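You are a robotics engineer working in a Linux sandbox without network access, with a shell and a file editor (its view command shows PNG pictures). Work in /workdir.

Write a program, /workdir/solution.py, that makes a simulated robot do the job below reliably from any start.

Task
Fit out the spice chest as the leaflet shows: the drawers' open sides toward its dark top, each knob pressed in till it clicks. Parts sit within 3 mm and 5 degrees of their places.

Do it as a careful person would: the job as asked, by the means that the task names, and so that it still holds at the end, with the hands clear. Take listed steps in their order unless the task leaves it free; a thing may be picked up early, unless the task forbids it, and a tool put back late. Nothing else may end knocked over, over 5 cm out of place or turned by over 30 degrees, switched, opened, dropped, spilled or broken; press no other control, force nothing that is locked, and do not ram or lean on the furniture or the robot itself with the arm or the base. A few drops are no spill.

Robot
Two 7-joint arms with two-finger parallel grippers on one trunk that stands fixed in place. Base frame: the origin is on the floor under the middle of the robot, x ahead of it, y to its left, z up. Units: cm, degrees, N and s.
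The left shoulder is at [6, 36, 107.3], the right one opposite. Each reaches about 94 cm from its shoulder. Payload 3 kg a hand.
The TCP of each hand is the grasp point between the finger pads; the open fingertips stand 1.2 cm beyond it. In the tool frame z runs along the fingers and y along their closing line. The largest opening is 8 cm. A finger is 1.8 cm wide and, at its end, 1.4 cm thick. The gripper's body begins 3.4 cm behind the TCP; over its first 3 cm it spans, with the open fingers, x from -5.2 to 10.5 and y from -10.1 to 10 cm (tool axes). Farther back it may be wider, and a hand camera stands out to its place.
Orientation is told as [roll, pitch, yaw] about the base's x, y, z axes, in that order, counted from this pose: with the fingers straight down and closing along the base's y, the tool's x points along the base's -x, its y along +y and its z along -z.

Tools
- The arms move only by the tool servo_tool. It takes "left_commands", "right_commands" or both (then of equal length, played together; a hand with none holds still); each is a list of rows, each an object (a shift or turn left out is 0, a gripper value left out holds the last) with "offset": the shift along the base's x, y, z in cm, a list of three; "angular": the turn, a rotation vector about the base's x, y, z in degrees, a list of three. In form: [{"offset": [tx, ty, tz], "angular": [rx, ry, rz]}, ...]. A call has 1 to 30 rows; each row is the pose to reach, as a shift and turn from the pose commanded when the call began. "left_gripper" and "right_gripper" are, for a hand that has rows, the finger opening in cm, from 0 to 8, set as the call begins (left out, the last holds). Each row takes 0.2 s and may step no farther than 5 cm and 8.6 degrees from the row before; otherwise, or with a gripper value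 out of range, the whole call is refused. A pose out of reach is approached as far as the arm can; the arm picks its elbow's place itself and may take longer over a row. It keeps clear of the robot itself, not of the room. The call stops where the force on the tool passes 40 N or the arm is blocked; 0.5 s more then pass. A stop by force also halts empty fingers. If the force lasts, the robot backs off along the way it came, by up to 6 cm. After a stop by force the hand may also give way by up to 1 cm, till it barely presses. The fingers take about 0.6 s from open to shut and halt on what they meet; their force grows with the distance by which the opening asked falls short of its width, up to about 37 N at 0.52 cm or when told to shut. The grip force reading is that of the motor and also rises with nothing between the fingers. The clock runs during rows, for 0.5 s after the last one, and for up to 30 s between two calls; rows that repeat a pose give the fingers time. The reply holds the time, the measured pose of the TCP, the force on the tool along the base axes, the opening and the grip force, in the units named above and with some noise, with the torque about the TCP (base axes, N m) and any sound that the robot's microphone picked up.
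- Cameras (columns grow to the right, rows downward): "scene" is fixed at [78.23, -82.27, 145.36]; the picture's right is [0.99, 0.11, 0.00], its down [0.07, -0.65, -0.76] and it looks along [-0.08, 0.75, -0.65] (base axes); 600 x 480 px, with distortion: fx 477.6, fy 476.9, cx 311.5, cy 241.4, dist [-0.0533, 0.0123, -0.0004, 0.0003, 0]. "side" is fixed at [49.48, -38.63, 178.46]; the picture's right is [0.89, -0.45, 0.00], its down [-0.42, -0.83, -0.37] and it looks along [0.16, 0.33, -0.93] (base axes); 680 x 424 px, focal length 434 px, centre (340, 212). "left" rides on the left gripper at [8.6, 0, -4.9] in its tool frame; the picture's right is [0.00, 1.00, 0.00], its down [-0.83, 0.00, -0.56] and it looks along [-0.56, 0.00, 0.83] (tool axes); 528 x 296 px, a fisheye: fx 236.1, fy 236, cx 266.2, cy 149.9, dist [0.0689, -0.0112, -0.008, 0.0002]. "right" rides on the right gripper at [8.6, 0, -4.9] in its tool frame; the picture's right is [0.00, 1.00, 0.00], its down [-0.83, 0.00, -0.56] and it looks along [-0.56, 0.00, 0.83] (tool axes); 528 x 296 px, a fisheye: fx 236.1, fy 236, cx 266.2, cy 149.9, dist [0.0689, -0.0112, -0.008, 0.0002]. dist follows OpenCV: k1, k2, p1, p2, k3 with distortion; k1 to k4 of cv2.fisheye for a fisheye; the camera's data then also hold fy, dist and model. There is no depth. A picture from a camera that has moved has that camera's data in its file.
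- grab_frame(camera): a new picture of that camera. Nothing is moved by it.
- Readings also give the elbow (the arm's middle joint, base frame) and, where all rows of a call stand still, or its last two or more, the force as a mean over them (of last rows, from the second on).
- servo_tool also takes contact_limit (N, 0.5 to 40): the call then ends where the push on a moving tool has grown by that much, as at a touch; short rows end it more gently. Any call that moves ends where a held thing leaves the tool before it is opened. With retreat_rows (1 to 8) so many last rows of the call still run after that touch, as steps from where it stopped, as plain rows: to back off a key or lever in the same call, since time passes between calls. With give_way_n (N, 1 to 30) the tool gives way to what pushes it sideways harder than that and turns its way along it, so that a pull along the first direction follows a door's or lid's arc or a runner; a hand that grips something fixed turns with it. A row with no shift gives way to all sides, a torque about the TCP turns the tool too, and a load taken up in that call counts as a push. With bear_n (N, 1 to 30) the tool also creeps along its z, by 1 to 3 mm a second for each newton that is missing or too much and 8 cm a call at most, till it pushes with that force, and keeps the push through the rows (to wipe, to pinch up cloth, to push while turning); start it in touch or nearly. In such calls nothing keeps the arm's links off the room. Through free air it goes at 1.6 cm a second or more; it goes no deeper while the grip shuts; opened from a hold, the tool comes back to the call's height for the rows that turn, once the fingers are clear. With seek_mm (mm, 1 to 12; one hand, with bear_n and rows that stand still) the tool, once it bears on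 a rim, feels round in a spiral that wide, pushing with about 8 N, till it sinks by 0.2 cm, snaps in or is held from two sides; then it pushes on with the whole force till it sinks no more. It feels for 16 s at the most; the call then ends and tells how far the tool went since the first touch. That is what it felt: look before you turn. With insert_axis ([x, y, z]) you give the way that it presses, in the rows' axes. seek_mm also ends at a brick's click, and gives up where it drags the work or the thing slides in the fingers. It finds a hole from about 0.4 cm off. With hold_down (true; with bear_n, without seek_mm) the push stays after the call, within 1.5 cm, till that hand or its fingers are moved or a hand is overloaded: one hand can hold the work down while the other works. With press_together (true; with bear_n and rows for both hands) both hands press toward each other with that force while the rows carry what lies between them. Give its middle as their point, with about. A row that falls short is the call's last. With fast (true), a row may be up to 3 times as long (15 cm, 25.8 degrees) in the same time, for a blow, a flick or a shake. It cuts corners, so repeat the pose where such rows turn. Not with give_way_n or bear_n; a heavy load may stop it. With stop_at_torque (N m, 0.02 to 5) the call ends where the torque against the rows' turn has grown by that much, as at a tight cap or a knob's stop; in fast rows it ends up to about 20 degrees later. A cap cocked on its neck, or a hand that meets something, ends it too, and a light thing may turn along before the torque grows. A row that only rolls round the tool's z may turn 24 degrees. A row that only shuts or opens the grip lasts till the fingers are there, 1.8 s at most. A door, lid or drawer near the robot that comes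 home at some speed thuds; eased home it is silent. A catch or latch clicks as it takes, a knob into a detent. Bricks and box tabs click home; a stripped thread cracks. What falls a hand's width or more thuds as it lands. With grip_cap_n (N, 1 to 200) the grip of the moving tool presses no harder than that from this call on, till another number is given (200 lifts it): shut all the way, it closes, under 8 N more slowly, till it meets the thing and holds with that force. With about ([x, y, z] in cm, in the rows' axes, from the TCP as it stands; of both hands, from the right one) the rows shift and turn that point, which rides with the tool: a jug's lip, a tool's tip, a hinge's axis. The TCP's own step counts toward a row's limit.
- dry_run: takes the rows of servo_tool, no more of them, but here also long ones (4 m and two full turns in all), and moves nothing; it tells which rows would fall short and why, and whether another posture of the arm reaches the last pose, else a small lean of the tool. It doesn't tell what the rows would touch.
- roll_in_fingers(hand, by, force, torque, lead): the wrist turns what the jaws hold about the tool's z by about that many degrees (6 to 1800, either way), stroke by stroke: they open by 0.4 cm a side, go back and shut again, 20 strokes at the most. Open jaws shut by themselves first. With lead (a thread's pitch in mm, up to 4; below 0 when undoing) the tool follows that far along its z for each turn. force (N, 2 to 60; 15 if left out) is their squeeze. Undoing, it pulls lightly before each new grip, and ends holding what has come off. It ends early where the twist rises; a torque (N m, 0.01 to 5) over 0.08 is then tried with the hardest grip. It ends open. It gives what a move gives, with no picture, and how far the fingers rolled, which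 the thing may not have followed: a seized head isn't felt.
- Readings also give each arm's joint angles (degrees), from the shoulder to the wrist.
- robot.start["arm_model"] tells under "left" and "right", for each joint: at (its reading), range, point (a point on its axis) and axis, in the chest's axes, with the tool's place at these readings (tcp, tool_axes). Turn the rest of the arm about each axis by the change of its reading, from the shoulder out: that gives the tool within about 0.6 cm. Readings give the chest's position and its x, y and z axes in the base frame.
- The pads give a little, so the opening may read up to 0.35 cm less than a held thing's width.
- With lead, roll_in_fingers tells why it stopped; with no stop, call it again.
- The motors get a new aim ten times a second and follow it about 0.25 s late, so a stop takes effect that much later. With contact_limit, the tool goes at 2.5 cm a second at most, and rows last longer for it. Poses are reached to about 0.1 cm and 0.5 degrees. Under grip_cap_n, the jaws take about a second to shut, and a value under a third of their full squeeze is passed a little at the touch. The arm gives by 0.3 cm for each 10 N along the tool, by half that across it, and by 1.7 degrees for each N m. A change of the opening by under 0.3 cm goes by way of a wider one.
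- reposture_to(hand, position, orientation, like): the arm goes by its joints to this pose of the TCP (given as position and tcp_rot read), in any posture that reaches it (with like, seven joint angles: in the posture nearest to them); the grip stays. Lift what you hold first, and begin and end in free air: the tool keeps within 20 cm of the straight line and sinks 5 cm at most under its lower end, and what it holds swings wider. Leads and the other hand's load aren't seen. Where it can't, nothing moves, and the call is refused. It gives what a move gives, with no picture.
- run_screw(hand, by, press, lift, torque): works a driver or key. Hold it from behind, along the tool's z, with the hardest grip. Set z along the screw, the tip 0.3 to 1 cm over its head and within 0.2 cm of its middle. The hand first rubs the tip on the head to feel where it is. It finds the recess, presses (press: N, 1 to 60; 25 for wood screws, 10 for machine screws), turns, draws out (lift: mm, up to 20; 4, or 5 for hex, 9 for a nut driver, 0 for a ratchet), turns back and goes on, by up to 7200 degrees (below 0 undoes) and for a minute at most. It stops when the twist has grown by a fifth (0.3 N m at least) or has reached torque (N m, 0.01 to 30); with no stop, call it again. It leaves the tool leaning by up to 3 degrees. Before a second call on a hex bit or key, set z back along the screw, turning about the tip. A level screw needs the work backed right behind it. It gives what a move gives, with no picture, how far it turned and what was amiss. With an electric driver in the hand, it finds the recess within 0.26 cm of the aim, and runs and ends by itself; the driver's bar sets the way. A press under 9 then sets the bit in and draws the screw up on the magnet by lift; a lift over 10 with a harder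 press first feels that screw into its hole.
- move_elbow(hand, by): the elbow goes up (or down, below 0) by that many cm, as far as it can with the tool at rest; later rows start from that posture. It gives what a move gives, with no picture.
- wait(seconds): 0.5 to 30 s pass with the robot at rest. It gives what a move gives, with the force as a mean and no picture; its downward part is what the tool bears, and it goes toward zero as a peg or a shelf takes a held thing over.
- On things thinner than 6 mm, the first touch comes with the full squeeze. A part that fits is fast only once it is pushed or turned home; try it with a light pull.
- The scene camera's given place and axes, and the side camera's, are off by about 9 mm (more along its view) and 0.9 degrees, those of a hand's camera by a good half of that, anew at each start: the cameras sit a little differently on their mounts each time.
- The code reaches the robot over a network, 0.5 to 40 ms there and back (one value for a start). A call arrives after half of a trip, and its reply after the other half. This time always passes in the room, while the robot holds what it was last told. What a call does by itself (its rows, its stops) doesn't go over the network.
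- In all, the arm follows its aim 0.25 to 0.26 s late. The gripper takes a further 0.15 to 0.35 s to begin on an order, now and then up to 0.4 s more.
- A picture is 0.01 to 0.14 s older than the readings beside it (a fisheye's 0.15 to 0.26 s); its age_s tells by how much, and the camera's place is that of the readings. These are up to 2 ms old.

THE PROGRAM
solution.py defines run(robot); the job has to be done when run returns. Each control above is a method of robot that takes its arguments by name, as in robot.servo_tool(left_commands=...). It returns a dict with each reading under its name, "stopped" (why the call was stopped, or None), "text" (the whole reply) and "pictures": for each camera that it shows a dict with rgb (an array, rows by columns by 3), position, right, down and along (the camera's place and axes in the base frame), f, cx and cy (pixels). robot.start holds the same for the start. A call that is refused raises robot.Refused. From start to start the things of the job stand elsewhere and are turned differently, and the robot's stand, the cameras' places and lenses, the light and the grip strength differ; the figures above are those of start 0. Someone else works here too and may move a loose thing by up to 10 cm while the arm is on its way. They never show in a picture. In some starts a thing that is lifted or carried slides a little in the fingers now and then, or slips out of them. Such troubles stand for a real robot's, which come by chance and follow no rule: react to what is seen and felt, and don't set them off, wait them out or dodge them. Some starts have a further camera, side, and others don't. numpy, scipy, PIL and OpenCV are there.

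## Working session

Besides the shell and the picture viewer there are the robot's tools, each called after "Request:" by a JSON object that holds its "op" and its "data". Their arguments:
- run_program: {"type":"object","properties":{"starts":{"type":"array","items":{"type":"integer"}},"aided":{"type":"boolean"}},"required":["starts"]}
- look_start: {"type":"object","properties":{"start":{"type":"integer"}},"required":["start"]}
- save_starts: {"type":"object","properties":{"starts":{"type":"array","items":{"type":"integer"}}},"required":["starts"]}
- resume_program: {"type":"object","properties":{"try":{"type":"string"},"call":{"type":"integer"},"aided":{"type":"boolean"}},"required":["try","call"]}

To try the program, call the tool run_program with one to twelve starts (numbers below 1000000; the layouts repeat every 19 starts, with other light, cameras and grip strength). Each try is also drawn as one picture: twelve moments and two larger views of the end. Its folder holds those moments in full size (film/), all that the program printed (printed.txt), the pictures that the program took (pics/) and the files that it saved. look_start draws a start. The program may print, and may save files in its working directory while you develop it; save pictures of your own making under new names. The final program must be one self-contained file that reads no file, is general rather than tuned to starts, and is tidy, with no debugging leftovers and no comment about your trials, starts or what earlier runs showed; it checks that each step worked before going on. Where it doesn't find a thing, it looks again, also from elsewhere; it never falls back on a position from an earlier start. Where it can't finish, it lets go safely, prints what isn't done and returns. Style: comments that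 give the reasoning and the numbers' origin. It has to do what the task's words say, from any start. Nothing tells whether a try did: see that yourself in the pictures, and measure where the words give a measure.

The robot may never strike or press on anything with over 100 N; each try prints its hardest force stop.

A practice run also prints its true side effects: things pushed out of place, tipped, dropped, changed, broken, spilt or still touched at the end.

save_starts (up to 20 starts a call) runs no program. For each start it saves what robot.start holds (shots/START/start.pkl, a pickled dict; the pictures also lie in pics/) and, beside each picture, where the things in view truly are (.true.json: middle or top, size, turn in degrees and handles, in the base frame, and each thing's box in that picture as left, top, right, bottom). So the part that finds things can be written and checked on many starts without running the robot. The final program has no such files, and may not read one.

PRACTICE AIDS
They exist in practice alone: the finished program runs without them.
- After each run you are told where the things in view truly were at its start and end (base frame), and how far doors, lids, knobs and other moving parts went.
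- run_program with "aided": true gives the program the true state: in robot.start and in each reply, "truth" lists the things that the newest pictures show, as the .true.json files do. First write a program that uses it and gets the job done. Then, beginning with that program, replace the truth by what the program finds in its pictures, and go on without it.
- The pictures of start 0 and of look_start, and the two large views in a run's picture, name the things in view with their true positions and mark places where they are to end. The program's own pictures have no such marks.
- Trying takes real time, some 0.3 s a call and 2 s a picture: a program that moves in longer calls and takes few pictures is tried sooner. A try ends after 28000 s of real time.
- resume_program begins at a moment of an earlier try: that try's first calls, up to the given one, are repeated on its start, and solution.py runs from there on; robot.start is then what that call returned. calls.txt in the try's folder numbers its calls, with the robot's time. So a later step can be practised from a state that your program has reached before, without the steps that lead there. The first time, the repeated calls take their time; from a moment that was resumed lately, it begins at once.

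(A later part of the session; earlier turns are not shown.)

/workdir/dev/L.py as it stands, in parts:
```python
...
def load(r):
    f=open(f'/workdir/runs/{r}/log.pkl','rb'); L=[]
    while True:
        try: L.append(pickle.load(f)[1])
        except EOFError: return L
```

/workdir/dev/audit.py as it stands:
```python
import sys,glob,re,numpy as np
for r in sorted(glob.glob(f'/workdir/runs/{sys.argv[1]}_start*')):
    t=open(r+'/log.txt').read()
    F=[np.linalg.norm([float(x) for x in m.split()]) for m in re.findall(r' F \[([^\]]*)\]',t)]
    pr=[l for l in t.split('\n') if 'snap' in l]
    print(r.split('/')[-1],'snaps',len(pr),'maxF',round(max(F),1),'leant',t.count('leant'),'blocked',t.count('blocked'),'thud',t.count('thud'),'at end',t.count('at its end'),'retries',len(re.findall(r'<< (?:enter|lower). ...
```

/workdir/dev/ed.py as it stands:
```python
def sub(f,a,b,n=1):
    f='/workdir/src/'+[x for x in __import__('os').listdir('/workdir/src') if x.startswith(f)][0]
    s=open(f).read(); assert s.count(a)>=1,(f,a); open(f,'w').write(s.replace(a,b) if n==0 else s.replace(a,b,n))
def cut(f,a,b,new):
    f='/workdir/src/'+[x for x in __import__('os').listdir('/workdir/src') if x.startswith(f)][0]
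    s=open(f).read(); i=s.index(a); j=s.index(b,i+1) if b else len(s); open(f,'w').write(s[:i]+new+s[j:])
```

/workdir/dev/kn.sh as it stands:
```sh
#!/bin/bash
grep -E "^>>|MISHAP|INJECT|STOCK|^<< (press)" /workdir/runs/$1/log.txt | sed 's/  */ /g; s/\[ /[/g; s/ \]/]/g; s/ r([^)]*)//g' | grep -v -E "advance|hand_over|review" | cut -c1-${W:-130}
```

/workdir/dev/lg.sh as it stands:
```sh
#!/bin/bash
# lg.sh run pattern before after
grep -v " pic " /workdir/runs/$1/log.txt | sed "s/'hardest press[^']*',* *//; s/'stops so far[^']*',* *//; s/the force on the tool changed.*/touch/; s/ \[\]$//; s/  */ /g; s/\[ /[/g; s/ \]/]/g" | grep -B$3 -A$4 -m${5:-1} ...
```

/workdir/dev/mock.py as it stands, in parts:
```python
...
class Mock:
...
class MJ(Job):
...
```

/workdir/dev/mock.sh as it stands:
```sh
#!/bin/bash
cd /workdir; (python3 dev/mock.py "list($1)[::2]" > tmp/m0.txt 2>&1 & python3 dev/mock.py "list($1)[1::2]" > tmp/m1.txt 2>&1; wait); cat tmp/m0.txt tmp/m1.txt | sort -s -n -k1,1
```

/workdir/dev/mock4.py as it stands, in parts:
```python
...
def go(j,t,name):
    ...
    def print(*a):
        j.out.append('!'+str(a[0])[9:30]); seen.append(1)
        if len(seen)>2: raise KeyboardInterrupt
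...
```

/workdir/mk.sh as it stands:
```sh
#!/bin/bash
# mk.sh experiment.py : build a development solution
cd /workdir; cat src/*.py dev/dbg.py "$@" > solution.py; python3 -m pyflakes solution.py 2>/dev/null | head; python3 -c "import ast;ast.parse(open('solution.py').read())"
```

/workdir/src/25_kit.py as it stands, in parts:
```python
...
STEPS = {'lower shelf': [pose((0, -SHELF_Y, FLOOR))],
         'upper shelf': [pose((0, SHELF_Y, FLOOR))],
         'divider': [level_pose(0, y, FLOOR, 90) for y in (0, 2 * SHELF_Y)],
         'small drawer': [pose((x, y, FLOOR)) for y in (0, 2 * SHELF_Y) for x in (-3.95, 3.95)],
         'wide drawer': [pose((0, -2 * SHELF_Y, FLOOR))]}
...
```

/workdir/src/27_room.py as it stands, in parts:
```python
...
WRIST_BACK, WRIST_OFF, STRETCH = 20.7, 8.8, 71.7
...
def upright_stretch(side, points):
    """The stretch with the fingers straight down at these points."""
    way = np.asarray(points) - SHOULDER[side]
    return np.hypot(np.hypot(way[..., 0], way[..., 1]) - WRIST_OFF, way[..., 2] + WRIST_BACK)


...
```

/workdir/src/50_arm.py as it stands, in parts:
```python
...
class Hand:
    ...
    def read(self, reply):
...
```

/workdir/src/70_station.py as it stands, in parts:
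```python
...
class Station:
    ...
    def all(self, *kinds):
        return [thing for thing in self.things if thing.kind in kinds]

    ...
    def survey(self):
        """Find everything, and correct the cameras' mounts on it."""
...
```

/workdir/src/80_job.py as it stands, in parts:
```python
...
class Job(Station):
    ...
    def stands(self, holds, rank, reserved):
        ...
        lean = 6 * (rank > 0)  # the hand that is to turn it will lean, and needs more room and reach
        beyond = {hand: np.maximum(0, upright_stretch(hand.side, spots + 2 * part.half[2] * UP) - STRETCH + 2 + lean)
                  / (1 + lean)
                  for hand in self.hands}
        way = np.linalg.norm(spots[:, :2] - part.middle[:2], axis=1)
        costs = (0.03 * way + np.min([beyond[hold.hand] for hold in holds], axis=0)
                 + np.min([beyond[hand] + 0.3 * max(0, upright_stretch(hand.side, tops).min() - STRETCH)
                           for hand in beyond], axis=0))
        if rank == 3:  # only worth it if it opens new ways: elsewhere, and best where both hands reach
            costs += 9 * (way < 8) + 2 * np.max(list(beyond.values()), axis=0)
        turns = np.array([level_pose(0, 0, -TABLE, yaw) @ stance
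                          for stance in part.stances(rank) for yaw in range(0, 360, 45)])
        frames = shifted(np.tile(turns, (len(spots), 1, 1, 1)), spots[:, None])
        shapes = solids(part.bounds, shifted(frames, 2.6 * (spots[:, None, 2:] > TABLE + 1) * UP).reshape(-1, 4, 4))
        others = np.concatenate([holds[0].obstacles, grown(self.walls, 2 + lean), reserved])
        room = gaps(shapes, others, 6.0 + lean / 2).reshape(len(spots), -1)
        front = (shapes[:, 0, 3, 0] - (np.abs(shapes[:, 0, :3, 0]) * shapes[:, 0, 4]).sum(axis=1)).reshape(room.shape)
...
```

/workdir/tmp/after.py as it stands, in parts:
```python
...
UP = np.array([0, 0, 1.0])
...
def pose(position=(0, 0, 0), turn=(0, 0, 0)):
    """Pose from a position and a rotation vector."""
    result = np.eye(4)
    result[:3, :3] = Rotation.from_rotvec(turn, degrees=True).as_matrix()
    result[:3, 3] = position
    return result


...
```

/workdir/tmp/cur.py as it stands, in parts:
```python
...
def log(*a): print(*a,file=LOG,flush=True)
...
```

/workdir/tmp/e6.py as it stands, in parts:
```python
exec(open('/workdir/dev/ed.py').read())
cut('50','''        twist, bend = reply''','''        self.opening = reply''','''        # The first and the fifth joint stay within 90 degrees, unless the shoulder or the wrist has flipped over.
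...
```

Request:
{"op": "run_program", "data": {"starts": [141,160,133,137,130]}}

```text
start 141: the program ran to its end; ended at 1085 s after 759 calls; force stops 0; side effects: none; picture: runs/035_start141/film.png
truly, at the start (base frame, cm): spice chest case middle [72.0, -3.6, 78.1], turned 108.0 degrees; one-groove shelf middle [86.6, 20.9, 78.2], turned -94.0 degrees; two-groove shelf middle [80.7, 21.3, 78.2], turned -94.0 degrees; divider middle [74.9, 25.0, 78.2], turned -94.0 degrees; divider middle [74.4, 18.4, 78.2], turned -94.0 degrees; wide drawer middle [62.2, -33.4, 77.5], turned -114.0 degrees; small drawer middle [83.3, -23.7, 77.5], turned -93.0 degrees; small drawer middle [73.9, -43.7, 77.5], turned -136.0 degrees; small drawer middle [90.1, -29.2, 77.5], turned -93.0 degrees; small drawer middle [76.8, -33.6, 77.5], turned -149.0 degrees; drawer knob middle [57.0, 35.9, 75.5], turned -129.0 degrees; drawer knob middle [70.3, 33.5, 75.5], turned -69.0 degrees; drawer knob middle [54.7, 8.2, 75.5], turned -63.0 degrees; drawer knob middle [89.6, 6.2, 75.5], turned 88.0 degrees; drawer knob middle [65.7, 23.8, 74.8], turned 83.0 degrees; knob rack middle [60.6, 21.9, 74.9], turned -95.0 degrees
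truly, at the end (base frame, cm): spice chest case middle [68.9, -14.4, 78.1], turned 108.0 degrees; one-groove shelf middle [71.4, -13.6, 78.1], turned 108.0 degrees; two-groove shelf middle [66.3, -15.2, 78.1], turned -72.0 degrees; divider middle [68.9, -14.4, 78.1], turned 18.0 degrees; divider middle [63.7, -16.1, 78.1], turned 18.0 degrees; wide drawer middle [74.0, -12.7, 78.1], turned 108.0 degrees; small drawer middle [64.9, -19.9, 78.1], turned 108.0 degrees; small drawer middle [70.1, -18.2, 78.1], turned 108.0 degrees; small drawer middle [62.5, -12.3, 78.1], turned 108.0 degrees; small drawer middle [67.7, -10.8, 78.1], turned 108.0 degrees; drawer knob middle [62.5, -12.3, 82.2], turned -173.0 degrees; drawer knob middle [67.7, -10.8, 82.2], turned -118.0 degrees; drawer knob middle [64.9, -19.9, 82.2], turned -119.0 degrees; drawer knob middle [74.0, -12.7, 82.2], turned 134.0 degrees; drawer knob middle [70.1, -18.2, 82.2], turned -174.0 degrees; knob rack middle [60.6, 21.9, 74.9], turned -95.0 degrees
Trouble: the fingers did not get the small drawer.
The chest is fitted out.

start 160: the program ran to its end; ended at 1176 s after 816 calls; force stops 0; side effects: none; picture: runs/035_start160/film.png
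truly, at the start (base frame, cm): spice chest case middle [72.0, -3.6, 78.1], turned 108.0 degrees; one-groove shelf middle [86.6, 20.9, 78.2], turned -94.0 degrees; two-groove shelf middle [80.7, 21.3, 78.2], turned -94.0 degrees; divider middle [74.9, 25.0, 78.2], turned -94.0 degrees; divider middle [74.4, 18.4, 78.2], turned -94.0 degrees; wide drawer middle [62.2, -33.4, 77.5], turned -114.0 degrees; small drawer middle [83.3, -23.7, 77.5], turned -93.0 degrees; small drawer middle [73.9, -43.7, 77.5], turned -136.0 degrees; small drawer middle [90.1, -29.2, 77.5], turned -93.0 degrees; small drawer middle [76.8, -33.6, 77.5], turned -149.0 degrees; drawer knob middle [57.0, 35.9, 75.5], turned -129.0 degrees; drawer knob middle [70.3, 33.5, 75.5], turned -69.0 degrees; drawer knob middle [54.7, 8.2, 75.5], turned -63.0 degrees; drawer knob middle [89.6, 6.2, 75.5], turned 88.0 degrees; drawer knob middle [65.7, 23.8, 74.8], turned 83.0 degrees; knob rack middle [60.6, 21.9, 74.9], turned -95.0 degrees
truly, at the end (base frame, cm): spice chest case middle [69.2, -16.0, 78.1], turned 108.0 degrees; one-groove shelf middle [71.7, -15.2, 78.1], turned 108.0 degrees; two-groove shelf middle [66.6, -16.9, 78.1], turned -72.0 degrees; divider middle [64.0, -17.7, 78.1], turned 18.0 degrees; divider middle [69.2, -16.0, 78.1], turned 19.0 degrees; wide drawer middle [74.3, -14.3, 78.1], turned 108.0 degrees; small drawer middle [65.2, -21.5, 78.1], turned 108.0 degrees; small drawer middle [70.4, -19.8, 78.1], turned 108.0 degrees; small drawer middle [62.8, -13.8, 78.1], turned 108.0 degrees; small drawer middle [67.9, -12.2, 78.1], turned 108.0 degrees; drawer knob middle [67.9, -12.2, 82.2], turned 170.0 degrees; drawer knob middle [62.8, -13.8, 82.2], turned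 -95.0 degrees; drawer knob middle [70.4, -19.8, 82.2], turned -7.0 degrees; drawer knob middle [74.3, -14.3, 82.2], turned 119.0 degrees; drawer knob middle [65.2, -21.5, 82.2], turned 95.0 degrees; knob rack middle [60.6, 21.9, 74.9], turned -95.0 degrees
Trouble: the small drawer slipped out of the fingers.
Trouble: the left arm has touched something.
The chest is fitted out.

start 133: the program ran to its end; ended at 1005 s after 718 calls; force stops 0; side effects: none; picture: runs/035_start133/film.png
truly, at the start (base frame, cm): spice chest case middle [80.1, -10.1, 78.1], turned 95.0 degrees; one-groove shelf middle [82.4, 23.2, 78.2], turned -90.0 degrees; two-groove shelf middle [76.4, 23.1, 78.2], turned -90.0 degrees; divider middle [70.4, 26.4, 78.2], turned -90.0 degrees; divider middle [70.4, 19.8, 78.2], turned -90.0 degrees; wide drawer middle [59.5, -34.0, 77.5], turned 73.0 degrees; small drawer middle [61.0, -18.3, 77.5], turned 1.0 degrees; small drawer middle [82.4, -45.1, 77.5], turned -171.0 degrees; small drawer middle [59.9, -1.0, 77.5], turned 84.0 degrees; small drawer middle [77.2, -29.3, 77.5], turned 60.0 degrees; drawer knob middle [77.7, 6.0, 75.5], turned -40.0 degrees; drawer knob middle [85.4, 34.2, 75.5], turned -104.0 degrees; drawer knob middle [57.3, 21.3, 75.5], turned -143.0 degrees; drawer knob middle [70.8, 5.1, 75.5], turned 107.0 degrees; drawer knob middle [85.6, 11.9, 75.5], turned 97.0 degrees; knob rack middle [63.0, 20.5, 74.9], turned -90.0 degrees
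truly, at the end (base frame, cm): spice chest case middle [68.9, -9.5, 78.1], turned 95.0 degrees; one-groove shelf middle [71.6, -9.3, 78.1], turned 95.0 degrees; two-groove shelf middle [66.2, -9.8, 78.1], turned -85.0 degrees; divider middle [63.5, -10.1, 78.1], turned 5.0 degrees; divider middle [68.9, -9.6, 78.1], turned 5.0 degrees; wide drawer middle [74.3, -9.0, 78.1], turned 95.0 degrees; small drawer middle [68.5, -5.7, 78.1], turned 95.0 degrees; small drawer middle [63.9, -14.0, 78.1], turned 95.0 degrees; small drawer middle [63.1, -6.1, 78.1], turned 96.0 degrees; small drawer middle [69.3, -13.5, 78.1], turned 95.0 degrees; drawer knob middle [69.3, -13.5, 82.2], turned 13.0 degrees; drawer knob middle [63.1, -6.1, 82.2], turned -81.0 degrees; drawer knob middle [63.9, -14.0, 82.2], turned 6.0 degrees; drawer knob middle [68.5, -5.7, 82.2], turned 155.0 degrees; drawer knob middle [74.3, -9.0, 82.2], turned 25.0 degrees; knob rack middle [63.0, 20.5, 74.9], turned -90.0 degrees
Trouble: the small drawer is not where it was.
The chest is fitted out.

start 137: the program ran to its end; ended at 899 s after 640 calls; force stops 0; side effects: none; picture: runs/035_start137/film.png
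truly, at the start (base frame, cm): spice chest case middle [67.5, -6.9, 78.1], turned 93.0 degrees; one-groove shelf middle [89.4, 22.8, 78.2], turned -95.0 degrees; two-groove shelf middle [83.5, 23.3, 78.2], turned -95.0 degrees; divider middle [77.8, 27.1, 78.2], turned -95.0 degrees; divider middle [77.2, 20.6, 78.2], turned -95.0 degrees; wide drawer middle [61.6, -34.5, 77.5], turned -73.0 degrees; small drawer middle [77.4, -25.1, 77.5], turned 120.0 degrees; small drawer middle [79.2, -40.5, 77.5], turned 92.0 degrees; small drawer middle [82.7, -2.8, 77.5], turned 90.0 degrees; small drawer middle [88.4, -38.1, 77.5], turned 22.0 degrees; drawer knob middle [82.6, 39.0, 75.5], turned 5.0 degrees; drawer knob middle [56.5, 20.6, 75.5], turned -56.0 degrees; drawer knob middle [64.4, 37.3, 75.5], turned 39.0 degrees; drawer knob middle [57.5, 28.9, 75.5], turned -22.0 degrees; drawer knob middle [72.8, 9.4, 75.5], turned 115.0 degrees; knob rack middle [63.0, 20.5, 74.9], turned -90.0 degrees
truly, at the end (base frame, cm): spice chest case middle [67.7, -6.9, 78.1], turned 93.0 degrees; one-groove shelf middle [70.5, -6.9, 78.1], turned 93.0 degrees; two-groove shelf middle [65.1, -7.1, 78.1], turned -87.0 degrees; divider middle [62.4, -7.2, 78.1], turned -177.0 degrees; divider middle [67.8, -7.0, 78.1], turned -177.0 degrees; wide drawer middle [73.2, -6.7, 78.1], turned 93.0 degrees; small drawer middle [67.9, -11.0, 78.1], turned 93.0 degrees; small drawer middle [67.6, -3.1, 78.1], turned 93.0 degrees; small drawer middle [62.5, -11.1, 78.1], turned 93.0 degrees; small drawer middle [62.1, -3.4, 78.1], turned 93.0 degrees; drawer knob middle [73.2, -6.7, 82.2], turned 118.0 degrees; drawer knob middle [67.9, -11.0, 82.2], turned -97.0 degrees; drawer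 knob middle [62.5, -11.1, 82.2], turned -8.0 degrees; drawer knob middle [67.6, -3.1, 82.2], turned -54.0 degrees; drawer knob middle [62.1, -3.4, 82.2], turned 73.0 degrees; knob rack middle [63.0, 20.5, 74.9], turned -90.0 degrees
The chest is fitted out.

start 130: the program ran to its end; ended at 1021 s after 724 calls; force stops 0; side effects: none; picture: runs/035_start130/film.png
truly, at the start (base frame, cm): spice chest case middle [80.2, -9.4, 78.1], turned -3.0 degrees; one-groove shelf middle [85.0, 20.5, 78.2], turned -90.0 degrees; two-groove shelf middle [79.0, 20.5, 78.2], turned -90.0 degrees; divider middle [73.0, 23.8, 78.2], turned -90.0 degrees; divider middle [73.0, 17.2, 78.2], turned -90.0 degrees; wide drawer middle [63.2, -36.7, 77.5], turned -100.0 degrees; small drawer middle [64.7, -15.4, 77.5], turned -85.0 degrees; small drawer middle [89.1, -41.7, 77.5], turned -48.0 degrees; small drawer middle [75.0, -38.0, 77.5], turned -104.0 degrees; small drawer middle [75.9, -25.2, 77.5], turned -20.0 degrees; drawer knob middle [66.2, 4.9, 75.5], turned -172.0 degrees; drawer knob middle [70.8, 5.4, 75.5], turned -107.0 degrees; drawer knob middle [59.1, 34.1, 75.5], turned -59.0 degrees; drawer knob middle [93.3, 29.6, 75.5], turned -72.0 degrees; drawer knob middle [80.7, 9.0, 75.5], turned -19.0 degrees; knob rack middle [63.0, 20.5, 74.9], turned -90.0 degrees
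truly, at the end (base frame, cm): spice chest case middle [70.7, -8.5, 78.1], turned -4.0 degrees; one-groove shelf middle [70.5, -11.2, 78.1], turned -4.0 degrees; two-groove shelf middle [70.9, -5.8, 78.1], turned -4.0 degrees; divider middle [71.1, -3.1, 78.1], turned -93.0 degrees; divider middle [70.7, -8.5, 78.1], turned -94.0 degrees; wide drawer middle [70.4, -13.8, 78.1], turned -4.0 degrees; small drawer middle [74.7, -8.8, 78.1], turned -4.0 degrees; small drawer middle [75.1, -3.3, 78.1], turned -4.0 degrees; small drawer middle [66.8, -8.2, 78.1], turned -4.0 degrees; small drawer middle [67.2, -2.8, 78.1], turned -3.0 degrees; drawer knob middle [66.8, -8.2, 82.2], turned 14.0 degrees; drawer knob middle [70.4, -13.8, 82.2], turned 17.0 degrees; drawer knob middle [67.2, -2.8, 82.2], turned -103.0 degrees; drawer knob middle [74.7, -8.8, 82.2], turned 174.0 degrees; drawer knob middle [75.1, -3.3, 82.2], turned -19.0 degrees; knob rack middle [63.0, 20.5, 74.9], turned -90.0 degrees
Trouble: the lower shelf slipped out of the fingers.
The chest is fitted out.
```

```bash
cd /workdir && cat src/*.py > solution.py; python3 dev/audit.py 035; for r in runs/035_*; do echo $r $(grep -o "ELBOW \[[^]]*\]" $r/log.txt | awk -F, '{print $2}' | sort -rn | head -5); done
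```

```text
035_start130 snaps 5 maxF 5.4 leant 0 blocked 0 thud 0 at end 0 retries 0 lowgauge [] END [] cpu 110 MB 306
035_start133 snaps 5 maxF 7.2 leant 0 blocked 0 thud 0 at end 0 retries 0 lowgauge [] END [] cpu 104 MB 306
035_start137 snaps 5 maxF 7.1 leant 0 blocked 0 thud 0 at end 0 retries 0 lowgauge [] END [] cpu 97 MB 307
035_start141 snaps 5 maxF 7.1 leant 0 blocked 0 thud 0 at end 0 retries 0 lowgauge [] END [] cpu 100 MB 307
035_start160 snaps 5 maxF 8.3 leant 2 blocked 1 thud 0 at end 0 retries 2 lowgauge [] END [] cpu 115 MB 308
runs/035_start130 39.85
runs/035_start133 39.89 39.54
runs/035_start137 40.91 40.91 40.77 40.75 40.75
runs/035_start141 40.49 39.73 39.54
runs/035_start160 42.77 42.5 42.25 42.12 42.1
```

```bash
cd /workdir; cat src/*.py | md5sum; md5sum solution.py; W=330 dev/lg.sh 035_start160 "blocked" 22 6 1 | sed "s/'[a-z]* hand out of reach[^']*',* *//"
```

```text
30bad09812e498bb8614c2c8ff16e862  -
30bad09812e498bb8614c2c8ff16e862  solution.py
#580 832.2 l n2 [68.99 40.01 82.52] [17.8 14.3 -128.1] F [0.3 -1.2 -0.2] o 3.26 ELBOW [29.4, 41.68, 129.39] 
#581 833.0 l n0 {'by': 20} [68.99 40.01 82.53] [17.8 14.2 -128.1] F [0.1 -0.8 0.7] o 3.26 ELBOW [29.4, 41.68, 129.39] []
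#582 834.0 l n2 [68.9 39.95 82.57] [15.5 19.6 -141.] F [-0.8 -0.1 0.2] o 3.26 ELBOW [29.56, 41.9, 129.26] 
#583 834.8 l n0 {'by': 20} [68.89 40. 82.56] [15.6 19.5 -140.8] F [0. 0.3 1.] o 3.26 ELBOW [29.56, 41.9, 129.26] []
#584 835.8 l n2 [68.92 39.94 82.47] [11.1 24.8 -154.7] F [0.1 0. -0.3] o 3.26 ELBOW [29.8, 41.16, 128.94] 
#585 836.6 l n0 {'by': 20} [68.92 39.97 82.48] [11.2 24.7 -154.4] F [-0.6 -0.5 0.5] o 3.26 ELBOW [29.8, 41.16, 128.94] []
#586 837.6 l n2 [68.91 39.99 82.49] [5.3 28.8 -169.2] F [-0.3 0.9 -0.1] o 3.26 ELBOW [30.03, 40.81, 128.69] 
#587 838.4 l n0 {'by': 20} [68.94 40.01 82.52] [5.4 28.7 -169.] F [0.2 0.9 -0.6] o 3.26 ELBOW [29.9, 40.84, 128.57] []
#588 839.3 l n2 [68.95 40.08 82.51] [-0.1 31. 179.7] F [0.3 0.3 -0.2] o 3.26 ELBOW [30.13, 39.93, 128.74] 
#589 840.2 l n0 {'by': 20} [68.94 40.01 82.52] [-0.1 30.9 179.8] F [0.9 -0.6 0.6] o 3.26 ELBOW [30.65, 39.78, 128.76] []
<< confirm knob@[70. 40. 74.8] = 0.62 moved [-0.01 -0.01] -0.1
#592 842.7 l n4 [68.92 39.89 78.22] [-0.1 30.9 179.8] F [-0.2 0. -0.1] o 3.26 
#594 844.4 l n1 [68.88 39.97 78.21] [-0.1 31. 179.8] F [0.3 -0.7 0.2] o 3.26 
#596 847.4 l n7 {'t_limit': 5} [68.76 40. 75.62] [-0.1 30.9 179.3] F [-0.2 0.4 0.6] o 3.26 
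<< confirm knob@[70. 40. 74.8] = 0.46 moved [0. 0.03] 1.4
#599 849.7 l n1 {'gripper': 0.0} [68.76 39.99 75.62] [-0.1 30.9 179.3] F [-0.2 -0.9 0.5] o 1.77 
#600 851.2 l n5 [68.75 40.09 78.13] [-0.1 30.9 179.4] F [-0.3 0. 0.5] o 1.77 
>> insert left [-3.95 5.4 6.68]
#601 854.8 r n15 [58.84 -31.66 99.8] [6.4 -8. 32.6] F [-0.7 0.1 -0.6] o 7.96 
#602 856.7 r n6 [53.97 -49.99 103.01] [0.2 0.1 0.] F [-0.4 0.1 -0.3] o 7.96 
#603 858.5 l n2 [68.9 40. 84.07] [-0.1 30.9 179.3] F [0. 0.2 -0.3] o 1.77 ELBOW [29.28, 40.75, 129.48] 
#604 859.3 l n0 {'by': 20} [68.9 39.99 84.09] [-0.1 30.9 179.3] F [0.1 -0.6 -0.2] o 1.77 ELBOW [29.28, 40.75, 129.48] []
#605 860.5 l n2 [68.93 39.53 89.03] [-0.1 30.9 179.2] F [-0.1 -3.3 -0.1] o 1.77 ELBOW [26.06, 42.77, 132.17] ['the left forearm leant on something, up to 25 N', 'stopped in row 2 (left hand): the arm was blocked; the commanded pose is now the measured one']
#606 861.6 l n3 [68.73 39.95 83.97] [-0.1 31. 179.3] F [-1.3 0.2 -0.5] o 1.77 ELBOW [29.59, 40.55, 129.35] ['the left forearm leant on something, up to 16 N']
!! MISHAP insert the left arm has touched something [62.55 40. 94.26]
>> review [62.55 40. 94.26]
#607 862.6 l n2 [68.08 39.8 84.96] [5.5 28.6 -169.2] F [0.1 0.3 -1.] o 1.77 ELBOW [28.21, 41.72, 130.69] 
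#608 863.5 l n0 {'by': 20} [68.08 39.78 84.98] [5.5 28.6 -169.3] F [0.4 -0.5 0.7] o 1.77 ELBOW [28.21, 41.72, 130.69] []
#609 864.6 l n2 [67.16 39.69 86.53] [11.5 24.6 -154.6] F [0.7 -0.6 0.1] o 1.77 ELBOW [26.14, 42.1, 132.1] 
```

```bash
cd /workdir && grep -n -E "leant|blocked" runs/035_start160/log.txt | cut -c1-700; grep -n -E "<< (enter|lower).*= False" runs/035_start160/log.txt; dev/kn.sh 035_start160 | tail -34
```

```text
650:#605 860.5 l n2  [68.93 39.53 89.03] [ -0.1  30.9 179.2] F [-0.1 -3.3 -0.1] o 1.77 ELBOW [26.06, 42.77, 132.17] ['the left forearm leant on something, up to 25 N', 'stopped in row 2 (left hand): the arm was blocked; the commanded pose is now the measured one']
651:#606 861.6 l n3  [68.73 39.95 83.97] [ -0.1  31.  179.3] F [-1.3  0.2 -0.5] o 1.77 ELBOW [29.59, 40.55, 129.35] ['the left forearm leant on something, up to 16 N']
267:<< lower left True    = False 
506:<< enter right 7.00  0 = False 
>> grasp right small drawer@[83.2 -23.8 77.6] cost 1.5 w 4.5 at [83.29 -22.89 80.8] [-0. 0. 87.]
>> insert right [-3.95 5.4 0.58]
<< press right small drawer@[67.8 -9.4 78.2] = 
>> grasp right small drawer@[90. -29.2 77.6] cost 2.9 w 7.1 at [88.67 -29.17 80.4] [-1. -15. -3.]
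>> insert right [3.95 5.4 0.58]
<< press right small drawer@[65.1 -1.9 78.2] = 
>> grasp right wide drawer@[62.2 -33.4 77.6] cost 0.9 w 4.5 at [62.21 -33.44 80.4] [0. 0. 67.]
>> insert right [0. -5.4 0.58]
<< press right wide drawer@[76.5 -2.3 78.2] = 
>> grasp left knob@[65.7 23.7 74.8] cost 3.8 w 1.8 at [66.49 23.66 75.41] [0. 1. -184.]
>> put_down left [71.46 40. 74.4]
>> grasp left knob@[70. 40. 74.8] cost 9.0 w 1.8 at [68.8 39.96 75.6] [-0. -31. -180.]
>> insert left [-3.95 5.4 6.68]
!! MISHAP insert the left arm has touched something [62.55 40. 94.26]
STOCK c(71.3,-4.0,108) k(70.3,33.5,-17) k(57.1,35.8,-9) k(89.6,6.2,18) k(54.6,8.1,-9)
>> insert left [-3.95 5.4 6.68]
<< press left knob@[67.7 -9.5 82.2] = 
>> grasp right knob@[54.6 8.1 75.5] cost 0.4 w 1.8 at [54.64 8.12 76.75] [0. 0. 96.]
>> insert right [-3.95 0. 6.68]
<< press right knob@[72.7 -7.7 82.2] = 
>> grasp left knob@[57.1 35.8 75.5] cost 0.4 w 1.8 at [57.05 35.81 76.75] [0. 0. 6.]
>> insert left [3.95 0. 6.68]
<< press left knob@[70.1 -0.3 82.2] = 
>> grasp left knob@[70.3 33.5 75.5] cost 0.4 w 1.8 at [70.34 33.46 76.75] [0. 0. -107.]
>> insert left [3.95 5.4 6.68]
<< press left knob@[65. -1.8 82.2] = 
>> uncover knob@[89.6 6.2 75.5]
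>> slide case@[71.3 -4. 78.1] [-2. -12. 0.]
>> grasp left case@[71.3 -4. 78.1] cost 4.0 w 3.6 at [78.58 5.8 80.78] [5. -14. -162.]
STOCK c(69.1,-16.1,108) k(89.6,6.2,18)
>> grasp left knob@[89.6 6.2 75.5] cost 7.2 w 1.8 at [89.33 6.23 76.66] [-8. -37. -192.]
>> insert left [0. -5.4 6.68]
<< press left knob@[74.3 -14.4 82.2] = 
>> inspect
```

```bash
cd /workdir && cat > tmp/e.py <<'EOF'
exec(open('dev/ed.py').read())
sub('80',"""        if rank == 3:  # only worth it""","""        if rank:  # as the wrist then turns, the elbow drifts aside, and it stands 10 proud of its joint
            costs += 0.4 * np.maximum(0, spots[:, 1] + 24 - (self.walls[1, 3, 1] - self.walls[1, 4, 1]))
        if rank == 3:  # only worth it""")
EOF
python3 tmp/e.py; sed -n '/def stands/,/turns = /p' src/80_job.py; ./mk.sh; cat dev/mock.py | head -60
```

```text
    def stands(self, holds, rank, reserved):
        """Poses in which a part could be left, with their costs: spot by spot, the best first."""
        part = holds[0].thing
        spots = np.array([[x, y, TABLE] for x in range(58, 82, 2) for y in range(-48, 49, 2)], float)
        if part.kind == 'knob' and rank == 0 and tilt_of(part.pose) > 45:
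            # The hand that rights a knob ends with its camera below it, so this takes a raised place.
            spots = to_world(self.rest.pose, [[x, y, self.rest.shape.high[2]] for x in (-4, 0, 4) for y in (-3, 3)])
        tops = to_world(self.case.pose, [place[:3, 3] + DEPTH * UP for place in self.vacant(part.kind)])
        lean = 6 * (rank > 0)  # the hand that is to turn it will lean, and needs more room and reach
        beyond = {hand: np.maximum(0, upright_stretch(hand.side, spots + 2 * part.half[2] * UP) - STRETCH + 2 + lean)
                  / (1 + lean)
                  for hand in self.hands}
        way = np.linalg.norm(spots[:, :2] - part.middle[:2], axis=1)
        costs = (0.03 * way + np.min([beyond[hold.hand] for hold in holds], axis=0)
                 + np.min([beyond[hand] + 0.3 * max(0, upright_stretch(hand.side, tops).min() - STRETCH)
                           for hand in beyond], axis=0))
        if rank:  # as the wrist then turns, the elbow drifts aside, and it stands 10 proud of its joint
            costs += 0.4 * np.maximum(0, spots[:, 1] + 24 - (self.walls[1, 3, 1] - self.walls[1, 4, 1]))
        if rank == 3:  # only worth it if it opens new ways: elsewhere, and best where both hands reach
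            costs += 9 * (way < 8) + 2 * np.max(list(beyond.values()), axis=0)
        turns = np.array([level_pose(0, 0, -TABLE, yaw) @ stance
exec(open('/workdir/dev/lib.py').read())
Ls=pickle.load(open('/workdir/dev/layouts.pkl','rb'))
def short(t): return ''.join(w[0] for w in t.kind.split())
class Mock:
    class Refused(Exception): pass
    def __init__(s,k):
        st=pickle.load(open(f'/workdir/shots/{k%19}/start.pkl','rb')); s.T={h:tool_of(st,h) for h in('left','right')}; s.o={'left':8.,'right':8.}; s.t=0; s.w=0; s.n=0; s.start=s.reply(); s.notes=[]
    def reply(s):
        r={'text':'','stopped':None,'time':s.t}
        for h in s.T:
            r[h+'_position']=s.T[h][:3,3].copy(); r[h+'_tcp_rot']=Rotation.from_matrix((s.T[h]@DOWNWARD)[:3,:3]).as_euler('xyz',degrees=True); r[h+'_force']=[0,0,0]; r[h+'_opening']=s.o[h]; r[h+'_elbow']=SHOULDER[h]+30*UP; r[h+'_joint angles']=[0,0,0,90,0,50,0]
        return r
    def move_elbow(s,**k): return s.reply()
    def wait(s,seconds): s.t+=seconds; return s.reply()
    def servo_tool(s,**k):
        s.n+=1
        for h in s.T:
            if h+'_commands' in k:
                T0=s.T[h]; prev=T0
                if h+'_gripper' in k: s.o[h]=k[h+'_gripper'] or s.w; s.w=0
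                for r in k[h+'_commands']:
                    T=pose(T0[:3,3]+r['offset'],r['angular']); T[:3,:3]=T[:3,:3]@T0[:3,:3]; s.t+=.2
                    assert np.linalg.norm(T[:3,3]-prev[:3,3])<5 and np.linalg.norm(turn_between(prev,T))<8.6
                    if stretch(h,T)>71.9: s.notes.append(f'stretch{stretch(h,T):.1f}')
                    if abs(posture(h,T)[1])>162: s.notes.append(f'roll{posture(h,T)[1]:.0f}')
                    prev=T
                s.T[h]=T; s.t+=.5
        return s.reply()
def layout(k):
    th=truth_things([Ls[k%19]])
    if not any(t.kind=='rest' for t in th):
        u=[t for t in th if t.kind=='upper shelf'][0]; th.append(Thing('rest',shifted(u.pose,-.7*UP)))
    if k>=19:   # perturbed copies
        rng=np.random.default_rng(k)
        for t in th:
            if t.kind in('case','knob') or 'drawer' in t.kind:
                for _ in range(30):
                    p=t.pose; t.pose=shifted(p@level_pose(0,0,0,rng.uniform(-180,180) if t.kind!='case' else rng.choice([0,0,90,-90,180])+rng.uniform(-30,30)),np.r_[rng.uniform(-6,6,2),0])
                    if gaps(solids(t.bounds,t.pose)[None],np.concatenate([solids(o.bounds,o.pose) for o in th if o is not t]))[0]>1.5 and t.corners[:,0].min()>53.5 and min(np.linalg.norm(t.middle-SHOULDER[s]) for s in SHOULDER)<93.5 and (t.kind!='case' or t.middle[0]<84): break
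                    t.pose=p
    return th
class MJ(Job):
    def survey(s):
        for t in layout(s.k):
            m=[x for x in s.all(t.kind) if x.lost][0]; m.pose,m.lost=t.pose,False
        for h in s.hands: s.park(h)
        s.front,left=pickle.load(open('/workdir/dev/edges.pkl','rb'))[s.k%19]; s.walls=walls_at(left-.5)
    def confirm(s,*a): return 1
    def gauge(s,*a): return 1
    def review(s,p): pass
    def press(s,h,p): p.home=True
    def inspect(s): pass
    def pinch(s,plan,ready,off):
        h=plan.hand; T=plan.thing.pose@plan.pick; sk=np.linalg.norm(turn_between(plan.pick,plan.grip)); ln=posture(h.side,T)[2]
        s.out.append(('=>' if h.other.held else '')+f'{h.side[0].upper()}{short(plan.thing)}'+(f'{ln:.0f}°' if ln>1 else '')+(f'sk{sk:.0f}' if sk>1 else '')+('x' if plan.width>6.9 else '')+('S%.1f'%plan.width if plan.thing.kind=='knob' and abs(plan.grip[2,1])>.01 else '')+(f'({plan.cost:.1f})' if plan.cost>3 else ''))
        s.robot.w=plan.width; Job.pinch(s,plan,ready,off)
    def drag(s,t):
        m=t.middle; ok=Job.drag(s,t)
        if ok:
            s.out.append(f'drag{(t.middle-m)[:2].round()}'); t.lost=False
```

```bash
cd /workdir && cat > tmp/e.py <<'EOF'
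exec(open('dev/ed.py').read())
sub('80',"""        if rank:  # as the wrist then turns, the elbow drifts aside, and it stands 10 proud of its joint
            costs += 0.4 * np.maximum(0, spots[:, 1] + 24 - (self.walls[1, 3, 1] - self.walls[1, 4, 1]))
""","""        if rank:  # while that hand turns, its elbow drifts aside: it needs twice the hand's room from the wall
            wall = self.walls[1, 3, 1] - self.walls[1, 4, 1]
            costs += 0.4 * np.maximum(0, spots[:, 1] + 24 - wall)
""")
sub('80',"""        beyond = {hand: np.maximum(0, upright_stretch(hand.side, spots + 2 * part.half[2] * UP) - STRETCH + 2 + lean)
                  / (1 + lean)
                  for hand in self.hands}""","""        beyond = {hand: np.maximum(0, upright_stretch(hand.side, spots + 2 * part.half[2] * UP) - STRETCH + 2 + lean)
                  / (1 + lean) for hand in self.hands}""")
EOF
python3 tmp/e.py; ./mk.sh; timeout 560 dev/mock.sh "range(19)" 2>&1 | cut -c1-170
```

```text
0 OK cpu22 t484 n244 Rsd >[70,-42] Lsd >[62,40] Rc ~case[-12,0] Lls8° Lus Ld Ld Rsd Rsd Lsd Rsd Rwd Lk Lk Lk8° Lk8° Lk15° 
1 OK cpu21 t425 n213 Lc ~case[-5,0] Lus ~rest[-1,0] Lls Lus Ld Ld Rsd Rsd Rsd Rsd12°sk10(4.7) Rwd8° Lk nw Lk nw Lk nw Lk nw Rk15°(3.7) 
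2 OK cpu16 t450 n228 Rwd >[62,-22] Lc ~case[-4,0] Lus ~rest[-4,1] Lls Lus Ld Ld Rsd Rsd Rsd Rsd Rwd8° Lk Lk Lk Lk Lk15° 
3 OK cpu14 t503 n244 Rsd >[78,-38] Rk23°(5.6) >[68,20] Lc8° ~case[-11,-12] Lus ~rest[-3,1] Lls4°sk4 Lus Ld Ld Rsd Rsdx Rsd15° Rsd15° Rwd8° Lk Lk Lk Lk Lk15° 
4 OK cpu13 t429 n210 Lus ~rest[-5,1] Lls Lus ~rest[1,0] Lus Ld Ld Rsd Rsd Rsd8° Rsd15°x Rwd Lk nw Lk Lk Lk Lk8° 
5 OK cpu15 t453 n225 Rk22°(4.1) >[60,-34] Lc ~case[-3,-1] Lus ~rest[-2,0] Lls Lus Ld Ld Rsd Rsd Rsd8° Rsd15°x Rwd8° Rk Lk Lk Lk Lk8° 
6 OK cpu13 t491 n241 Rk >[66,-34] nw Lk >[70,42] nw Lc ~case[-7,0] Lls Lus Ld Ld Rsd Rsd Rsdx Rsd15°x Lwd8° Rk Lk Lk Lk Lk15° 
7 OK cpu12 t409 n207 Lc ~case[-4,-2] Lus ~rest[-3,0] Lls8° Lus Ld Ld Lsd Rsd Rsd Rsd15°x(3.4) Rwd Lk nw Lk nw Lk Lk Lk37°(6.3) 
8 OK cpu10 t457 n233 Lus ~rest[-3,0] Lls Lus Ld Ld Rsd Rsd Rsd Rsd15°x Rwd Lk Lk Lk Rk Rc(5.0) ~case[-1,-12] Lk38°(7.6) 
9 OK cpu13 t491 n235 Rsd >[62,-36] Rsd >[72,-44] Lc ~case[-4,-3] Lls Lus Ld Ld Rsd Rsd Rsdx Rsdx Rwd9°sk5 Lk Lk Lk Lk Rk15° 
10 OK cpu12 t451 n221 Rwd >[66,-44] Lc ~case[-5,0] Lls Lus Ld Ld Rsd Rsd Rsd Rsd31°sk10(7.7) >[80,-22] Rsd8° Rwd Lk nw Lk nw Lk Lk Lk23°(3.7) 
11 OK cpu15 t470 n241 Lk8° >[60,46] nw Lus ~rest[-5,0] Lls Lus ~rest[1,0] Lus Ld Ld Rsd Rsd Rsd8° Rsdx Rwd Lk Lk Lk Lk Rc(3.2) ~case[0,-7] Lk 
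12 OK cpu14 t473 n230 Rk23°(4.6) >[60,-26] Lc ~case[-4,-2] Lus ~rest[-1,1] Lls8° Lus Ld Ld Lsd Rsd Rsd15°x Rsd22°(3.4) >[80,-24] Rsd Rwd8° Rk nw Lk nw Lk Lk Lk23°(3.3) 
13 OK cpu16 t466 n224 Rwd >[62,-30] Lc ~case[-5,0] Lls8° Lus Ld Ld Lsd Rsd Rsd Rsd25°sk10(7.2) Rwd Lk nw Lk Lk8° Lk8° Rk15° 
14 OK cpu12 t401 n201 Lus ~rest[-3,0] Lls8° Lus Ld Ld Rsd Rsd Rsd15°(3.9) Rsd30°x(8.5) Rwd Lk nw Lk Lk nw Lk nw Lk23°(4.7) 
15 OK cpu13 t522 n257 Lk >[70,42] nw Rk30°(8.4) >[64,-46] nw Rk >[78,-36] nw Lc ~case[-7,0] Lus ~rest[-2,2] Lls8° Lus Ld Ld Rsd Lsd Rsd Rsd8° Rwd8° Lk Rk nw Rk Lk8° nw Lk
16 OK cpu10 t448 n236 Rsd >[80,-48] nw Lk >[72,34] nw Rc ~case[-10,1] Lus ~rest[-1,1] Lls8° Lus Ld Ld Rsd Rsd Rsd Rsd15° Rwd Lk nw Lk Lk8° nw Lk15°(3.7) Lk45°(9.6) 
17 OK cpu13 t497 n249 Lk23°(4.3) >[76,42] nw Rk8° >[76,-44] nw Lc ~case[-6,0] Lus ~rest[-4,0] Lls Lus Ld Ld Rsd Rsd Rsd Rsd15°x Rwd8° Lk Lk Lk Rk Lk 
18 OK cpu10 t451 n217 Rwd >[62,-24] Rsd >[66,-40] Lc ~case[-9,-11] Lls Lus Ld Ld8° Rsd Rsd Rsd7° Rsd8°x nw Rwd Lk nw Lk Lk Lk8° Lk23°(3.1) 
```

```bash
cd /workdir && cat dev/mock4.py; sed -n 60,90p dev/mock.py; python3 - <<'EOF'
import pickle
L=pickle.load(open('/workdir/dev/layouts.pkl','rb'))
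print([ (t.get('name'),t.get('middle')) for t in L[8] if 'knob' in str(t.get('name'))])
EOF
```

```text
# a fallen last knob, anywhere on the bench: mock4.py range
__name__='x'; exec(open('/workdir/dev/mock.py').read())
import builtins
def scene(k):
    rng=np.random.default_rng(k); r=Mock(k); j=MJ(r); j.k=k%19; j.robot=r; j.out=[]; j.survey()
    j.case.pose=level_pose(rng.uniform(68,73),rng.uniform(-9,3),TABLE,rng.uniform(-180,180))
    for kind,places in STEPS.items():
        for t,p in zip(j.all(kind),rng.permutation(places)): t.host,t.place,t.home=j.case,p,True
    j.carry_along(); t=j.all('knob')[0]; t.host=t.place=None; t.home=False
    while True:
        turn=(0,180 if k%2 else LYING,0); t.pose=level_pose(rng.uniform(55,97),rng.uniform(-15,47),0,rng.uniform(-180,180))@pose(turn=turn)
        t.pose[2,3]+=TABLE-to_world(t.pose,t.shape.points)[:,2].min()
        if gaps(solids(t.bounds,t.pose)[None],np.concatenate([j.obstacles(t),solids(j.case.bounds,j.case.pose)]))[0]>0.1 and min(np.linalg.norm(t.middle-SHOULDER[s]) for s in SHOULDER)<96: return j,t
def go(j,t,name):
    global print
    t0=time.time(); seen=[]; st=f'{name} {t.middle[:2].round()} {"head" if tilt_of(t.pose)>150 else "lie%d"%yaw_of(t.pose)}'.replace('  ',' ')
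    def print(*a):
        j.out.append('!'+str(a[0])[9:30]); seen.append(1)
        if len(seen)>2: raise KeyboardInterrupt
    try: j.work()
    except KeyboardInterrupt: pass
    builtins.print('OK' if t.home else 'FAIL',st,f'cpu{time.time()-t0:.0f}',' '.join(j.out),sorted(set(j.robot.notes))[::3] or '',flush=True)
if sys.argv[1:]:
  for k in eval(sys.argv[1]): go(*scene(k),k)
            s.out.append(f'drag{(t.middle-m)[:2].round()}'); t.lost=False
            if gaps(solids(t.bounds,t.bedded()[0])[None],s.obstacles(t))[0]>-.1: t.pose=t.bedded()[0]
        return ok
    def put_down(s,h,g): s.out.append(f'>[{g[0,3]:.0f},{g[1,3]:.0f}'+(' '+'xyz'[np.abs(g[2,:3]).argmax()]+str(round(tilt_of(g))) if tilt_of(g)>1 else '')+']'); Job.put_down(s,h,g)
    def slide(s,b,r,sh):
        ok=Job.slide(s,b,r,sh)
        if ok: s.out.append(f'~{b.kind}[{sh[0]:.0f},{sh[1]:.0f}]')
        return ok
    def watch(s,*a):
        w=Job.watch(s,*a)
        if not w: s.out.append('nw')
        return w
support=lambda *a:(1,50)
Hand.look=lambda s:s.read(s.robot.wait(.6))
if __name__=='__main__':
  for k in eval(sys.argv[1]):
    r=Mock(k); j=MJ(r); j.k=k; j.robot=r; j.out=[]; t0=time.time()
    import builtins; seen=[]
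    def print(*a):
        j.out.append('!'+str(a[0])); seen.append(1)
        if len(seen)>3: raise KeyboardInterrupt
    try: j.work()
    except KeyboardInterrupt: pass
    builtins.print(k,'OK' if all(t.host for t in j.all(*STEPS)) else 'FAIL',f'cpu{time.time()-t0:.0f} t{r.t:.0f} n{r.n}',' '.join(j.out),sorted(set(r.notes))[::3] or '',flush=True)
[('drawer knob', None), ('drawer knob', None), ('drawer knob', None), ('drawer knob', None), ('drawer knob', None), ('knob rack', None)]
```

```bash
cd /workdir && cat > tmp/m8.py <<'EOF'
import sys; A=sys.argv[1:]; sys.argv=sys.argv[:1]
exec(open('/workdir/dev/mock4.py').read())
for run in A:
    f=open(f'/workdir/runs/{run}/log.pkl','rb')
    while True:
        k,p=pickle.load(f); st=p['state']
        if sum(t[4] is not None for t in st['things'])==9: break
    r=Mock(8); j=MJ(r); j.k=8; j.robot=r; j.out=[]; j.survey(); j.walls=st['walls']; j.front=st['front']
    for t,(k,T,lost,signs,place) in zip(j.things,st['things']):
        t.pose,t.lost,t.signs,t.place=T,lost,signs,place; t.host=j.case if place is not None else None; t.home=place is not None
    t=min(j.all('knob'),key=lambda t:t.pose[2,2]); go(j,t,run); builtins.print(all(x.home for x in j.all(*STEPS)))
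EOF
python3 tmp/m8.py 035_start160 034_start122 035_start141 026_start103 024_start84; for r in 035_start141 026_start103 024_start84; do dev/kn.sh $r | grep -A3 "grasp.*74.8\]" | head -4; done
```

```text
OK 035_start160 [66. 24.] lie-3 cpu7 Lk16°(6.7) >[63,-26 x76] Lk31°(6.3) Rk Lk nw Lk Rc8°(4.8) ~case[-2,-12] Lk38°(6.9) 
True
OK 034_start122 [66. 24.] lie-3 cpu5 Lk14°(6.1) >[60,-25 x76] nw Rk31°(6.6) Lk nw Lk Lk Lc(5.0) ~case[-1,-12] Lk38°(8.4) 
True
OK 035_start141 [66. 24.] lie-3 cpu5 Lk14°(6.0) >[60,-25 x76] nw Rk31°(6.6) Lk Lk Lk Lc15°(3.4) ~case[-3,-11] Lk38°(7.6) 
True
OK 026_start103 [66. 24.] lie-3 cpu6 Lk16°(5.4) >[61,-26 x76] Lk31°(6.2) Lk Rk Lk Lc7°(3.0) ~case[-3,-9] Lk38°(6.8) 
True
OK 024_start84 [66. 24.] lie-3 cpu5 Lk14°(6.1) >[60,-25 x76] nw Rk31°(6.6) Lk Lk Lk Lc15°(3.5) ~case[-3,-11] Lk38°(7.1) 
True
>> grasp left knob@[65.8 23.8 74.8] cost 6.0 w 1.8 at [66.4 23.81 75.69] [-1. -14. -4.]
>> put_down left [60. -24.54 74.4]
>> grasp right knob@[60. -25.9 74.8] cost 6.6 w 1.8 at [60.05 -27.04 75.6] [31. 0. -89.]
>> insert right [-3.95 0. 6.68]
>> grasp left knob@[65.8 23.8 74.8] cost 3.1 w 1.8 at [66.59 23.73 75.41] [0. 1. -4.]
>> put_down left [62.54 38. 74.4]
>> grasp left knob@[64.1 38.1 74.8] cost 7.5 w 1.8 at [65.25 38.05 75.6] [0. 31. -0.]
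>> insert left [-3.95 5.4 6.68]
>> grasp left knob@[65.8 23.8 74.8] cost 3.2 w 1.8 at [66.54 23.77 75.41] [0. 1. -3.]
>> put_down left [62.54 38. 74.4]
>> grasp left knob@[64. 37.9 74.8] cost 6.9 w 1.8 at [65.18 37.92 75.6] [1. 31. -1.]
>> insert left [-3.95 5.4 6.68]
```

```bash
cd /workdir && (timeout 520 python3 dev/mock4.py "range(0,24,2)" > tmp/a0.txt 2>&1 & timeout 520 python3 dev/mock4.py "range(1,24,2)" > tmp/a1.txt 2>&1; wait); cat tmp/a0.txt tmp/a1.txt | cut -c1-190
```

```text
OK 0 [77. 44.] lie113 cpu8 Lk44°(9.9) >[77,36 x115] Lk17°(8.0) >[71,36 x76] Lk46°(12.8) 
OK 2 [58. 3.] lie56 cpu5 Lk22°S2.3(13.5) >[64,9 x76] Lk(3.2) >[70,11 x76] nw Lk31°(7.2) 
OK 4 [75. 13.] lie104 cpu1 Lk9°(3.6) >[69,35 x76] nw Lk46°(7.6) 
OK 6 [56. 38.] lie-176 cpu4 Lk7°(5.7) >[61,-15 x76] Lk31°(6.7) 
OK 8 [89. 10.] lie-87 cpu5 Rc ~case[0,-13] Lk37°S3.0(16.1) >[69,7 x76] Rk31°(9.6) 
OK 10 [89. 12.] lie164 cpu2 Lk24°(5.4) >[73,15 x76] Lk31°(7.6) 
OK 12 [91. 38.] lie-178 cpu2 Lk23°S2.2(13.9) >[67,-16 x76] Lk46°(8.8) 
OK 14 [58. 27.] lie84 cpu2 Lk7°S3.0(7.2) >[60,7 x76] nw Lk31°(9.0) 
FAIL 16 [ 90. -11.] lie108 cpu28 !no grip gets the knob !no grip gets the knob !no grip gets the knob 
OK 18 [84. 25.] lie49 cpu1 Lk7° >[76,21 x76] nw Lk31°(7.4) 
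OK 20 [82. 0.] lie-71 cpu4 Lc ~case[0,-18] Rk22°S2.9(5.9) >[65,2 x76] nw Lk1° >[66,1 x76] nw Rk31°(8.6) 
OK 22 [ 92. -11.] lie19 cpu4 Lc ~case[0,17] drag[-9. -8.] Rk7° >[77,-21 x76] nw Rk31°(6.1) 
OK 1 [88. 4.] head cpu6 Lc ~case[1,-19] Lk45°(8.9) >[61,4 x115] nw Lk5°(4.7) >[63,5 x76] nw Lk46°(11.5) >[76,18] Rk30°(5.1) 
OK 3 [86. -8.] head cpu5 Lc(3.1) ~case[0,17] Rk23°(5.5) >[73,-13 y115] nw Rk25° >[75,-14 y76] Rk31°(7.3) 
OK 5 [57. 47.] head cpu4 Lk45°(9.0) >[76,39 y115] nw Lk18°(5.4) >[77,38 y76] nw Lk31°(9.8) 
OK 7 [74. 16.] head cpu7 Lk23°(8.7) >[65,-20 y115] Rk17°(3.2) >[67,-20 y76] Lk31°(7.6) 
FAIL 9 [ 94. -13.] head cpu22 !no grip gets the knob !no grip gets the knob !no grip gets the knob 
OK 11 [60. 44.] head cpu4 Lk45°(8.6) >[70,33 x115] nw Lk18°(5.7) >[70,31 x76] nw Lk31°(7.0) 
OK 13 [58. 12.] head cpu6 Rk23°(6.4) >[60,-23 y115] nw Rk17° >[65,-27 y76] nw Lk31°(6.9) 
OK 15 [70. 13.] head cpu9 Lk45°(13.7) >[60,-12 z180] nw Lk22°(5.8) >[59,-19 y115] nw Rk18°(3.1) >[61,-18 y76] Lk31°(6.5) 
OK 17 [ 86. -14.] head cpu5 Rc ~case[-2,12] Rk23°(5.2) >[76,-19 y115] nw Rk18° >[73,-25 y76] nw Rk46°(8.3) 
OK 19 [68. 42.] head cpu4 Lk45°(9.8) >[61,-19 y115] nw Lk17°(6.7) >[63,-17 y76] nw Lk31°(7.4) 
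FAIL 21 [95. 27.] head cpu22 !no grip gets the knob !no grip gets the knob !no grip gets the knob 
OK 23 [ 86. -14.] head cpu13 Rk15°(6.0) >[60,-16 z180] nw Lk22°(5.5) >[61,-20 y115] nw Rk3°(4.2) >[63,-28 y76] nw Lk46°(8.4) 
```

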